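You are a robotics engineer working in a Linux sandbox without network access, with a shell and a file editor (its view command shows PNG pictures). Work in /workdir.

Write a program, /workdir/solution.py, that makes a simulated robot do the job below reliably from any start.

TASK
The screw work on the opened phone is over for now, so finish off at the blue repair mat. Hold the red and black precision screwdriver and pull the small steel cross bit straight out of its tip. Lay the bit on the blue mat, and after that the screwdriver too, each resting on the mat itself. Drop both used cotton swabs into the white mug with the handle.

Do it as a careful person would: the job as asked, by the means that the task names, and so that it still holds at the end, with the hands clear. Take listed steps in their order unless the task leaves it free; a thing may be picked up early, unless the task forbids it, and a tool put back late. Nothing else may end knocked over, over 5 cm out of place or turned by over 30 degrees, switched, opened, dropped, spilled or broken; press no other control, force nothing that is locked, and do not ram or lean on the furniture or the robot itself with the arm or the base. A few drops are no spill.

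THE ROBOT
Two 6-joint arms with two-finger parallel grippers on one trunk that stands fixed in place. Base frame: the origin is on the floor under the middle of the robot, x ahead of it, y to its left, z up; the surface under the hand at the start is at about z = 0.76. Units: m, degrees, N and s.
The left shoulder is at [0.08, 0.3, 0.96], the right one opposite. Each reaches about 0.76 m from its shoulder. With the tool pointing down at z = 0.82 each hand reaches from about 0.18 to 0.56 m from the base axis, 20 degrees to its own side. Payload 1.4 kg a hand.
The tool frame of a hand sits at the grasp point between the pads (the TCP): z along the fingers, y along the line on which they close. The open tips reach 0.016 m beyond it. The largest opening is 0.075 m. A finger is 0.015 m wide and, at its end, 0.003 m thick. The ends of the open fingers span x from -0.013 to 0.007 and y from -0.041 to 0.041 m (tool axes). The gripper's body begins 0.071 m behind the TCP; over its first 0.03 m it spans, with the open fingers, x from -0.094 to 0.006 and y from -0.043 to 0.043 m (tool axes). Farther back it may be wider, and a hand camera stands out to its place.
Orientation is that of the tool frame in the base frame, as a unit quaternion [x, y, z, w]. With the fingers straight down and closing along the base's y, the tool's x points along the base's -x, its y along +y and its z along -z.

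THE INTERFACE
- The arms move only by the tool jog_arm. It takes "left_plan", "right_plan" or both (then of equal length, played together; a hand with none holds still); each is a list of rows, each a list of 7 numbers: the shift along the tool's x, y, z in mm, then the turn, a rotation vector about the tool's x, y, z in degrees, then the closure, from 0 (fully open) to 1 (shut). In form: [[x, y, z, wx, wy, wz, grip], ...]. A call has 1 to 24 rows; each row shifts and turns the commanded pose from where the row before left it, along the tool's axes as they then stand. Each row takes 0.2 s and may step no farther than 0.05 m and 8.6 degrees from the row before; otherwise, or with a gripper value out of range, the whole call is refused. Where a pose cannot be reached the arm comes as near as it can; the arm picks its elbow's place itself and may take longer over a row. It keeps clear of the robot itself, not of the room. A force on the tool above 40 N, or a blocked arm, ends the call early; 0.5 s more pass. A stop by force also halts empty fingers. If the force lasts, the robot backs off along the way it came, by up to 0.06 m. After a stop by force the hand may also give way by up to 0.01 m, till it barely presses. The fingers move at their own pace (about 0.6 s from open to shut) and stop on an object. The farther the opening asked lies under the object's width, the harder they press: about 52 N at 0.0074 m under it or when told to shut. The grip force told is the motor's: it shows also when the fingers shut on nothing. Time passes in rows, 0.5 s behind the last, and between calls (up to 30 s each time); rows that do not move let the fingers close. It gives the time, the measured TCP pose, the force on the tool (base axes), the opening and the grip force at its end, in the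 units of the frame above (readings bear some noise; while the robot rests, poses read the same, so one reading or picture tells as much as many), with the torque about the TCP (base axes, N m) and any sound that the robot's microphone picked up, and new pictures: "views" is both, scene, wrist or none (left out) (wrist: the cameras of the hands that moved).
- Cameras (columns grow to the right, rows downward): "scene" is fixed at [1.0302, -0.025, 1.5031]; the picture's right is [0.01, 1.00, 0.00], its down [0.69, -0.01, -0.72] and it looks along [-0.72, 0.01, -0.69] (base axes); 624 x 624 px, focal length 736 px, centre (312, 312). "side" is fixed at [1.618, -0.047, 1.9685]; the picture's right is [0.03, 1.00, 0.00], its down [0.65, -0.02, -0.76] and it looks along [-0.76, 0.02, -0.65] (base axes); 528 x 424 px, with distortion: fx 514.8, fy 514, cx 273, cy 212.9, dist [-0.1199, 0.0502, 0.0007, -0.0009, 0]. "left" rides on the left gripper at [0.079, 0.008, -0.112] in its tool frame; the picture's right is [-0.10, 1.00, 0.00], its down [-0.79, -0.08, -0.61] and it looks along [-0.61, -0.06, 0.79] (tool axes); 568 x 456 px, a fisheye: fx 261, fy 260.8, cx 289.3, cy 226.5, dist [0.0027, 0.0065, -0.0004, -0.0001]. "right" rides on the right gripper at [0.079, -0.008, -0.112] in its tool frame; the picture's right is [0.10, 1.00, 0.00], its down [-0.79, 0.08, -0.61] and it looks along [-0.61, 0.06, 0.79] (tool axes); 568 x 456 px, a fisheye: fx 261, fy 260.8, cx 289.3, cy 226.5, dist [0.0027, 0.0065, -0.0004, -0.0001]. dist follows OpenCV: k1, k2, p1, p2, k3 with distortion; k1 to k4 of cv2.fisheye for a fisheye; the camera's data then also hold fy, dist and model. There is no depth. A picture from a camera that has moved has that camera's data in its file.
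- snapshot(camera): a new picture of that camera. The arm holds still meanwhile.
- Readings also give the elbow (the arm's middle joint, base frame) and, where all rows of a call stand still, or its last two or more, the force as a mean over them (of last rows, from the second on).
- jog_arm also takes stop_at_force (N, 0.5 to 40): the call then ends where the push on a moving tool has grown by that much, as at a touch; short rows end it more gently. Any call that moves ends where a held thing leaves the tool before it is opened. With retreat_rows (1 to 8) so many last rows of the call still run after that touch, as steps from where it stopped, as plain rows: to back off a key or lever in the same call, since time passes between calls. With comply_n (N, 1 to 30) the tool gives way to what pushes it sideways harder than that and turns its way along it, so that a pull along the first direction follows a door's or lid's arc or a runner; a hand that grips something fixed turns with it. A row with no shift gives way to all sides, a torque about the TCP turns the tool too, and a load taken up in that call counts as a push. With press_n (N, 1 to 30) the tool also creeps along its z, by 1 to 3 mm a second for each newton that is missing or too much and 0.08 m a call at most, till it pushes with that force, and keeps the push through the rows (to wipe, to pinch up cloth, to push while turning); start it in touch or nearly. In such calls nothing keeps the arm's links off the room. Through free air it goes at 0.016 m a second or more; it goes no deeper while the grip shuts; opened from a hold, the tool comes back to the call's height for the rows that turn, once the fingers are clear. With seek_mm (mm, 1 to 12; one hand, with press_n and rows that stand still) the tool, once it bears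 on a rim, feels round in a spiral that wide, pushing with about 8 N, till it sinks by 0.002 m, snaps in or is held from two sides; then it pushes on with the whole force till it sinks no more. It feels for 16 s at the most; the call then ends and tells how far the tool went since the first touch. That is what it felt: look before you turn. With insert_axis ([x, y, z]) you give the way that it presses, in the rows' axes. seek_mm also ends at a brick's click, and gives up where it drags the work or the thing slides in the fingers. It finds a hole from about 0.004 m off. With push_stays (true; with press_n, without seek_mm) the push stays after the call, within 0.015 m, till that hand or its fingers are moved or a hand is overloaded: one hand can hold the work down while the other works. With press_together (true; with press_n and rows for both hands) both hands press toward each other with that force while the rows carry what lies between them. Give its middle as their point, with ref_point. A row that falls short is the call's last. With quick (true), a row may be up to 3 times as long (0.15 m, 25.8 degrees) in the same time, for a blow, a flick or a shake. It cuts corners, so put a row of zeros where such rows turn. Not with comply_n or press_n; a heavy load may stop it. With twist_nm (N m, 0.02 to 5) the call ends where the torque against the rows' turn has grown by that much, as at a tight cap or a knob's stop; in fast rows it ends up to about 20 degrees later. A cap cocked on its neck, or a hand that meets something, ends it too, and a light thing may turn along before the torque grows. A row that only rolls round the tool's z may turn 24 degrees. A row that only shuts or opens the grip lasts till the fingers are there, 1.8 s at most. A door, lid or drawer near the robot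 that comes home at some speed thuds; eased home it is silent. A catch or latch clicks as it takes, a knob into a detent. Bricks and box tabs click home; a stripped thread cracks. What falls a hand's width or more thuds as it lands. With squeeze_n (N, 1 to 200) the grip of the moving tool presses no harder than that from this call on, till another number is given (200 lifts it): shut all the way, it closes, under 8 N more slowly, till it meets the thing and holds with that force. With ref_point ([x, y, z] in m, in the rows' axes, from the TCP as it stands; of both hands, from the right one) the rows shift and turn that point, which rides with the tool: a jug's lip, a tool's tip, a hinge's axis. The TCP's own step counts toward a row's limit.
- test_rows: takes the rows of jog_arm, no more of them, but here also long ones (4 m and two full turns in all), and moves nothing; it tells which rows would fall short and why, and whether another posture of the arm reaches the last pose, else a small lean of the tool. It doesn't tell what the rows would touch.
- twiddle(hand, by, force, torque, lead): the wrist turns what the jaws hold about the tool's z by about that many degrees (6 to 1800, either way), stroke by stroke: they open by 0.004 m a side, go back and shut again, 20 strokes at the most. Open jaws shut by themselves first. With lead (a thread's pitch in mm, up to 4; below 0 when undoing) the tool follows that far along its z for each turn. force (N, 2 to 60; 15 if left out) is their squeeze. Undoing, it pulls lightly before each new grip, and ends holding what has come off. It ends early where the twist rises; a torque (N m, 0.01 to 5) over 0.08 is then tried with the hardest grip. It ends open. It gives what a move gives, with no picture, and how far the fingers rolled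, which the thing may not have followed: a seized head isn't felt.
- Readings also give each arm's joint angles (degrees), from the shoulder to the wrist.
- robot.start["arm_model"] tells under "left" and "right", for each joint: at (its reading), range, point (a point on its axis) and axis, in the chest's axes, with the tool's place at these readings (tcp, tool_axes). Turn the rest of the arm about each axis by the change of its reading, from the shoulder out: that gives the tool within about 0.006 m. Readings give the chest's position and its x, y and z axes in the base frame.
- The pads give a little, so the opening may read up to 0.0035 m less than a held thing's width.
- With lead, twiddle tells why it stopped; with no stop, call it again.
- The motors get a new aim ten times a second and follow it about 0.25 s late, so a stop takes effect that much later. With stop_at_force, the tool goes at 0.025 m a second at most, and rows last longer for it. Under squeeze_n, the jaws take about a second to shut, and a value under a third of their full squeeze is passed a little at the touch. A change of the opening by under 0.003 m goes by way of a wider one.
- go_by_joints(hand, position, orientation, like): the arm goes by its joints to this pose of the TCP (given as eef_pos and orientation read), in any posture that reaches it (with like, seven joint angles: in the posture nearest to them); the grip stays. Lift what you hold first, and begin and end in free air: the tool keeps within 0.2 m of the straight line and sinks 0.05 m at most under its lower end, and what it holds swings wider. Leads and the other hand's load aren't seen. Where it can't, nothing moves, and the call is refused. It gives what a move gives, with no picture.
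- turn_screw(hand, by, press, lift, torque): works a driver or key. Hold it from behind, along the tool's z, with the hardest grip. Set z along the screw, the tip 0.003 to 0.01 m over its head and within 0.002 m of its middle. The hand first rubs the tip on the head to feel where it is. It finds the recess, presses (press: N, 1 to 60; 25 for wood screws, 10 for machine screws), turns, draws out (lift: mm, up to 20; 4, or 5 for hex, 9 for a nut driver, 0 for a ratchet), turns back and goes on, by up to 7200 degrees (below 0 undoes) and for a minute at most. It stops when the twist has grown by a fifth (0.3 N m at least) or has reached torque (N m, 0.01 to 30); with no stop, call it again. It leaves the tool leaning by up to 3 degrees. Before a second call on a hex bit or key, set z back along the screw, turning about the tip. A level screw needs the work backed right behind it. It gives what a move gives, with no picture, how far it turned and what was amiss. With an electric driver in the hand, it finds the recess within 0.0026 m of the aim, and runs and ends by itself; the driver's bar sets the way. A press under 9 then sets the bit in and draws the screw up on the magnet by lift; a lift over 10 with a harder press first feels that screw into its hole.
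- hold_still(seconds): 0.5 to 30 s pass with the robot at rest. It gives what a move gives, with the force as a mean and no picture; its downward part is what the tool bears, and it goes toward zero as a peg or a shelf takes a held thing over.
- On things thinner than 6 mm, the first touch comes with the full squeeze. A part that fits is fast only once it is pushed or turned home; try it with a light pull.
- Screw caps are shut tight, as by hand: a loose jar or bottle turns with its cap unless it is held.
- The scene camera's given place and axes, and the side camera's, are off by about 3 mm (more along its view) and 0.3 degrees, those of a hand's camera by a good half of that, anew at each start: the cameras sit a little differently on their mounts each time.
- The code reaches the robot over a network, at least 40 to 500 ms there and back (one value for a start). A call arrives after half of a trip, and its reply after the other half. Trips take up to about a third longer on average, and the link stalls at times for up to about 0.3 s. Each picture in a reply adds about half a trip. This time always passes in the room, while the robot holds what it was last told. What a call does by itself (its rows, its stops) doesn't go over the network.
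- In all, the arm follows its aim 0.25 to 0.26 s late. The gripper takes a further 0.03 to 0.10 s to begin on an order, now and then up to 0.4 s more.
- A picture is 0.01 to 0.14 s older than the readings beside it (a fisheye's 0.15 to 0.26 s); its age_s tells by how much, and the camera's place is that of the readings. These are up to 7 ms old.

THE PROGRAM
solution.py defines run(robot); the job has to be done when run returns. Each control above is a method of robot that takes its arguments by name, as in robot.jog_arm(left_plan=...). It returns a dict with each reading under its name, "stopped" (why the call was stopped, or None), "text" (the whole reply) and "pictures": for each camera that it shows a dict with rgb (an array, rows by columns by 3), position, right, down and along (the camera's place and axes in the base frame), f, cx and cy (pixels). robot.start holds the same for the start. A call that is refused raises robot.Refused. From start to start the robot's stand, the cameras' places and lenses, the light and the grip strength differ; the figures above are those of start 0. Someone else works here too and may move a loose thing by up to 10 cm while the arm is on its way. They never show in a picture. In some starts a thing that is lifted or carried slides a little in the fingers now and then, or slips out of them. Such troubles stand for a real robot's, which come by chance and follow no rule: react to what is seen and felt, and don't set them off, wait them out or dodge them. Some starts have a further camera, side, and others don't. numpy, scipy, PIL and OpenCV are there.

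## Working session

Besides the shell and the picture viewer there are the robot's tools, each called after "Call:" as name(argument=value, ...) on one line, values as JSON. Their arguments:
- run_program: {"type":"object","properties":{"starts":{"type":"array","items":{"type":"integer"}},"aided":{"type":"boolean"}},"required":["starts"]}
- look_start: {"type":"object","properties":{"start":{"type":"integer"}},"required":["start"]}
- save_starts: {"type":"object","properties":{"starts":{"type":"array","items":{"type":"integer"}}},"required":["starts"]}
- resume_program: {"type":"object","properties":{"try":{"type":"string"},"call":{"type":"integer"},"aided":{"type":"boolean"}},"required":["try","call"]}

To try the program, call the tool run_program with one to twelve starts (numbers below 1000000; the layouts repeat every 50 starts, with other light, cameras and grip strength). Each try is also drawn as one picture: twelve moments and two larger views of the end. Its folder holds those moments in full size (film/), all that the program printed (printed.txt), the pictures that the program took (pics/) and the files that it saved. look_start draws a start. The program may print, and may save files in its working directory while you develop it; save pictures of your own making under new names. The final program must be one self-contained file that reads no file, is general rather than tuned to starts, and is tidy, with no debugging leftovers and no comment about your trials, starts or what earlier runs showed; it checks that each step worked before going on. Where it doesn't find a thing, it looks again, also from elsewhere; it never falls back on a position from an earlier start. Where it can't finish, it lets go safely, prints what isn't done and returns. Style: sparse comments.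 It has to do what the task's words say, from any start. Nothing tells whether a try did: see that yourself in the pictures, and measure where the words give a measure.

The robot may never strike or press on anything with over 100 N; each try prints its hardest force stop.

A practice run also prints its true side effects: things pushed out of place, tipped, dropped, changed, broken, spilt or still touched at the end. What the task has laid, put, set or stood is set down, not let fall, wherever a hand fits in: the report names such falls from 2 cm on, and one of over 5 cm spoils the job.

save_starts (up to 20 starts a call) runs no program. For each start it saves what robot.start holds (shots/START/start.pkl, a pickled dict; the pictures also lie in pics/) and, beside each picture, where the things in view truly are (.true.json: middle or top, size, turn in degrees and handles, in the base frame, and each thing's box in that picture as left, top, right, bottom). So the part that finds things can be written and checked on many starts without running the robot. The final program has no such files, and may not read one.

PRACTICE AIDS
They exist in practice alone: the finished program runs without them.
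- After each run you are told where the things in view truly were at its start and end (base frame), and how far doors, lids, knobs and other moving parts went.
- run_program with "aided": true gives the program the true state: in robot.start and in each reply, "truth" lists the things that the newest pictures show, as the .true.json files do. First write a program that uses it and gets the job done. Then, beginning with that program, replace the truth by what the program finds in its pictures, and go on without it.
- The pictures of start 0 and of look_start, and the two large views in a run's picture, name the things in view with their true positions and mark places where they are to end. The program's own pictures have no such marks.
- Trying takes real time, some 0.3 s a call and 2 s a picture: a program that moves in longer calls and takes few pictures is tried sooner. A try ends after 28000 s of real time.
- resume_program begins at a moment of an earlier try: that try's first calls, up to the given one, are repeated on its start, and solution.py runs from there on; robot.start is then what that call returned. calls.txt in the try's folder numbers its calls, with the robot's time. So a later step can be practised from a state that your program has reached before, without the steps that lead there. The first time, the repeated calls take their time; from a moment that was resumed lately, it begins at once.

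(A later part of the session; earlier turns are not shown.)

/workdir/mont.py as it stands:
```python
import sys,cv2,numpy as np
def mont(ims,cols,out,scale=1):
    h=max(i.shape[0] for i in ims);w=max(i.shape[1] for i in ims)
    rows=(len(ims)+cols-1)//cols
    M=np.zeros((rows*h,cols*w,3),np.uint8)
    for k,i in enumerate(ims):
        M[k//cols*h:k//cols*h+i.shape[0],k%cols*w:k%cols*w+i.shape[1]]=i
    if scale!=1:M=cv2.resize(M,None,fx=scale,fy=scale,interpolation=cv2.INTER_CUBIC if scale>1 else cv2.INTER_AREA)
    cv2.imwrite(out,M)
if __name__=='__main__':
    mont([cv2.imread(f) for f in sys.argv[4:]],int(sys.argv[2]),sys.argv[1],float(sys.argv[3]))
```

```bash
cd /workdir && cat > lastleft.py <<'E'
import sys,glob,cv2
from mont import mont
ims=[]
for d in sorted(glob.glob('runs/%03d_*'%int(sys.argv[1]))):
    f=sorted(glob.glob(d+'/pics/*_left.png'))[int(sys.argv[2])]
    im=cv2.imread(f)
    cv2.putText(im,d[14:]+' '+f.split('/')[-1],(2,16),0,.6,(0,255,0),2);ims.append(im)
mont(ims,4,sys.argv[3],.72)
E
python3 lastleft.py 38 -1 tmp/a.png; python3 lastleft.py 38 -3 tmp/b.png; tail -30 runs/038_start359533/calls.txt | cut -c1-160
```

```text
99 149.3 s snapshot
100 151.6 s jog_arm
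101 153.5 s jog_arm
102 155.5 s jog_arm
103 157.7 s jog_arm
104 160.7 s jog_arm
105 160.8 s snapshot
106 161.0 s snapshot
107 161.1 s snapshot
108 164.2 s jog_arm
109 166.8 s jog_arm
110 166.8 s snapshot
111 166.9 s snapshot
112 167.0 s snapshot
113 168.3 s jog_arm
114 170.3 s jog_arm
115 172.0 s jog_arm
116 175.6 s jog_arm
117 177.6 s jog_arm
118 177.6 s snapshot
119 178.9 s snapshot
120 179.1 s snapshot
121 182.2 s jog_arm
122 184.8 s jog_arm
123 184.9 s snapshot
124 186.5 s snapshot
125 186.6 s snapshot
126 189.7 s jog_arm
127 193.7 s jog_arm
128 195.3 s jog_arm
```

View /workdir/tmp/a.png

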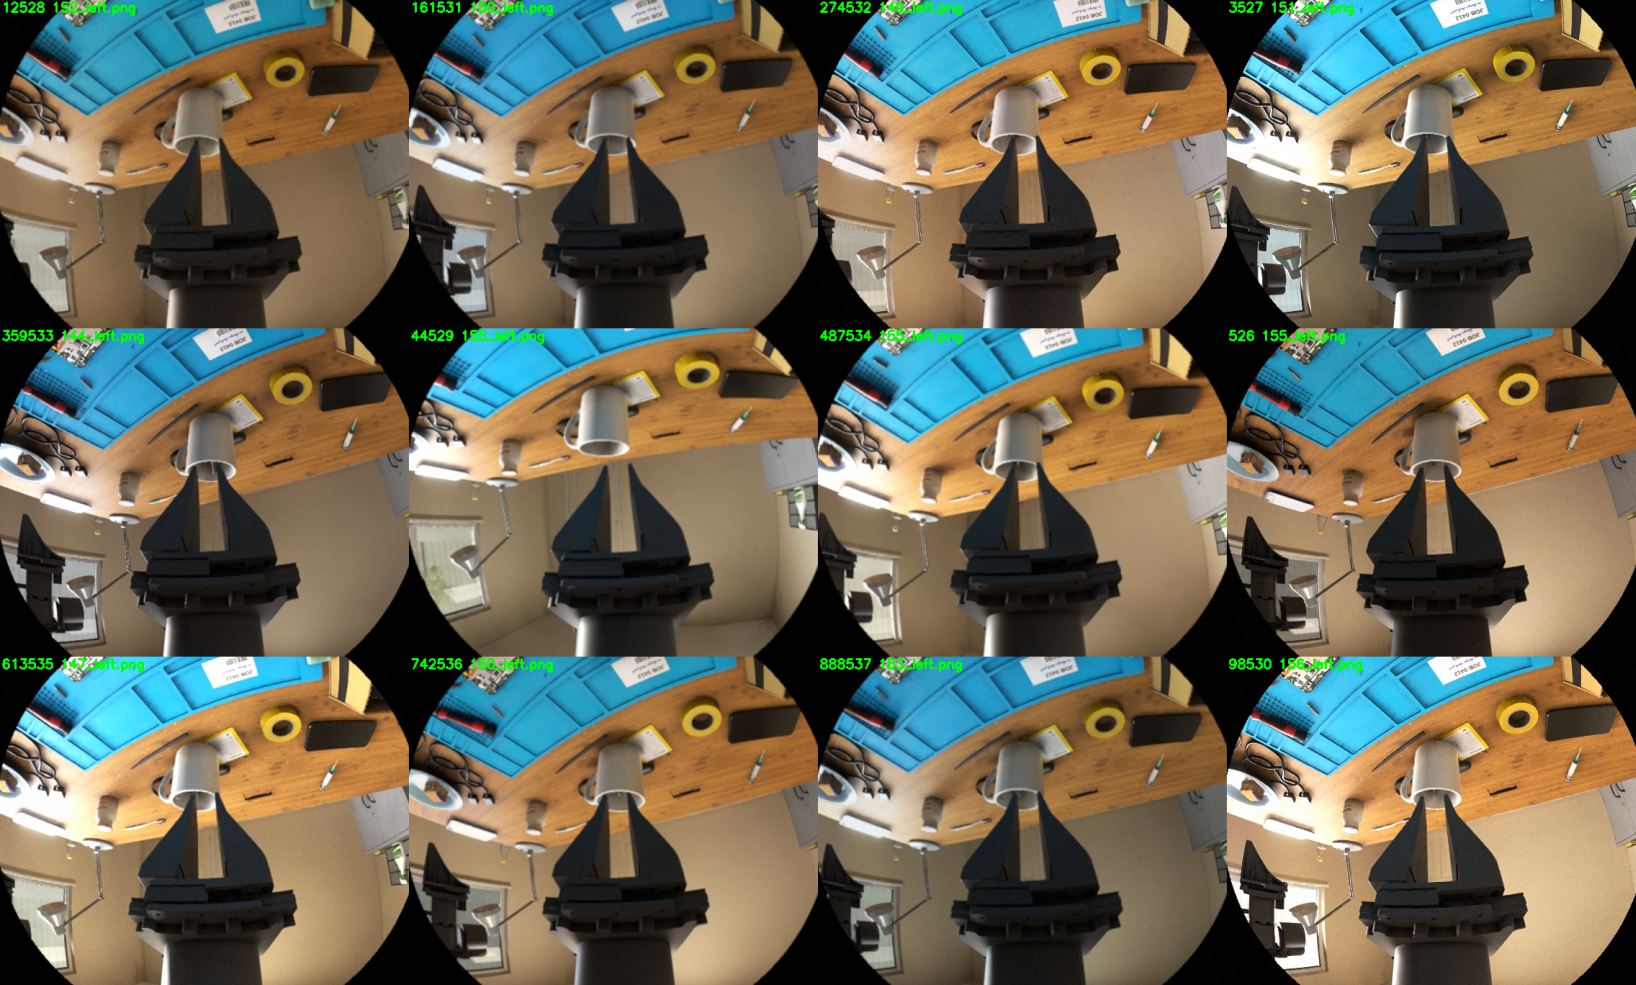

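View /workdir/tmp/b.png

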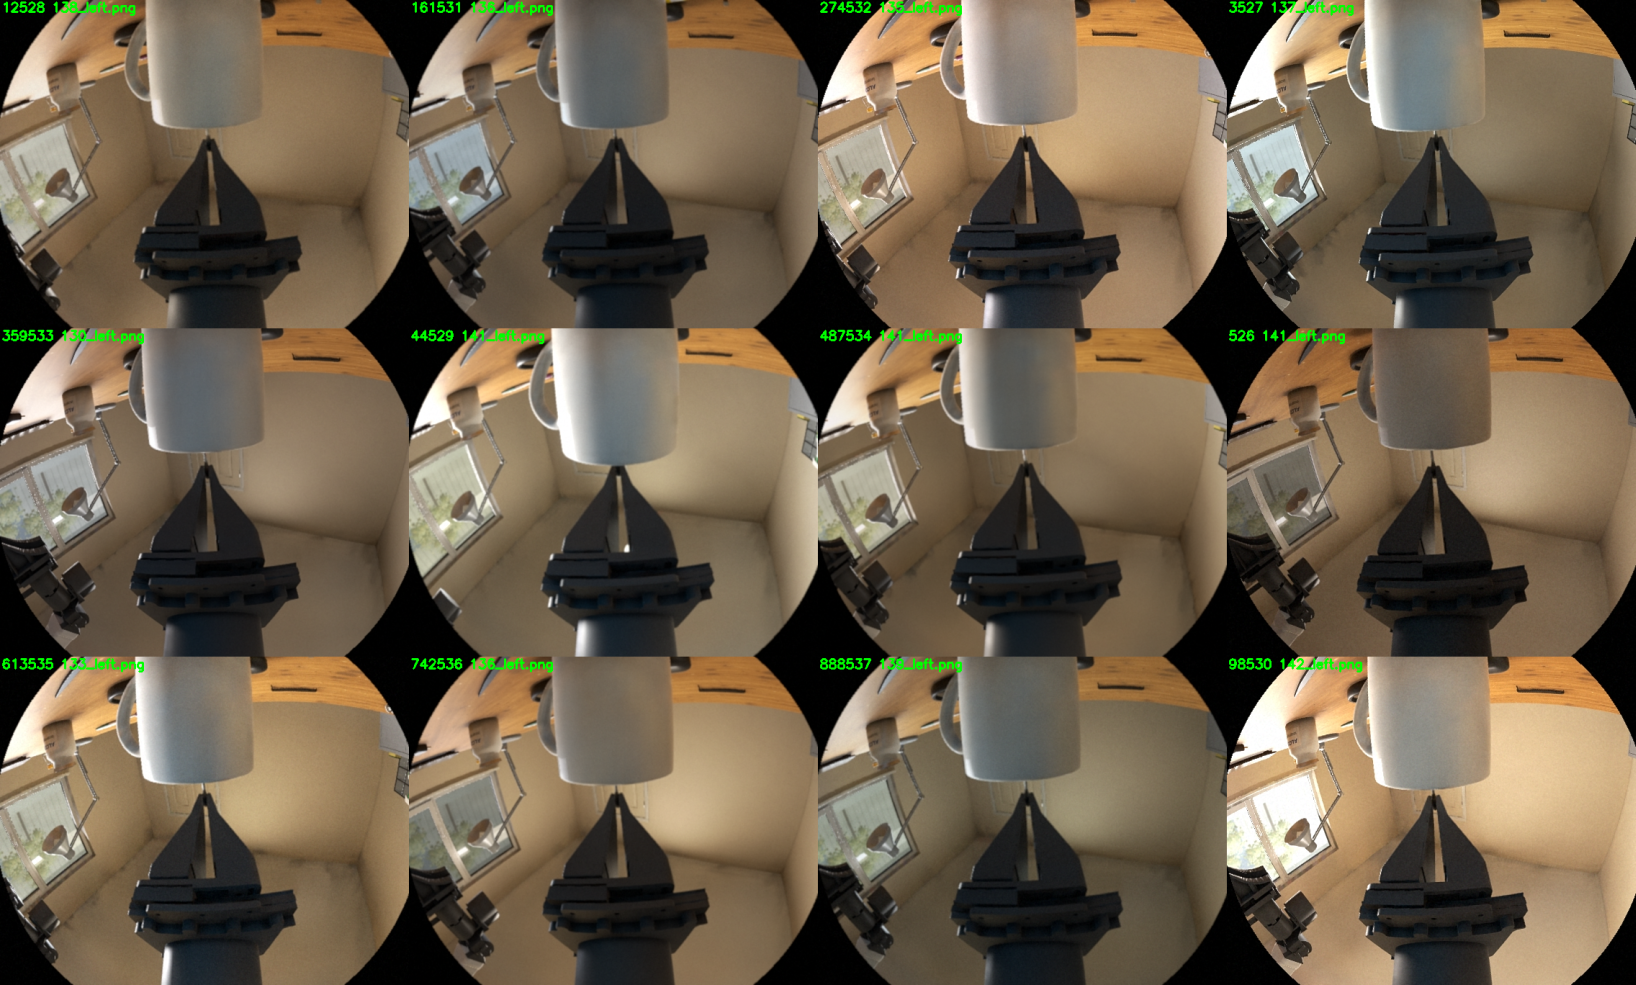

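```bash
cd /workdir && cat > /tmp/x.py <<'E'
import sys,glob,cv2
sys.path.insert(0,'.')
from mont import mont
ims=[]
for s in ('359533','98530'):
    d='runs/038_start'+s
    L=sorted(glob.glob(d+'/pics/*_left.png'))
    for f in L[-7:-4]:
        im=cv2.imread(f); cv2.putText(im,s+' '+f.split('/')[-1],(2,16),0,.6,(0,255,0),2);ims.append(im)
mont(ims,3,'tmp/a.png',.9)
E
python3 /tmp/x.py
```

```text
(no output)
```

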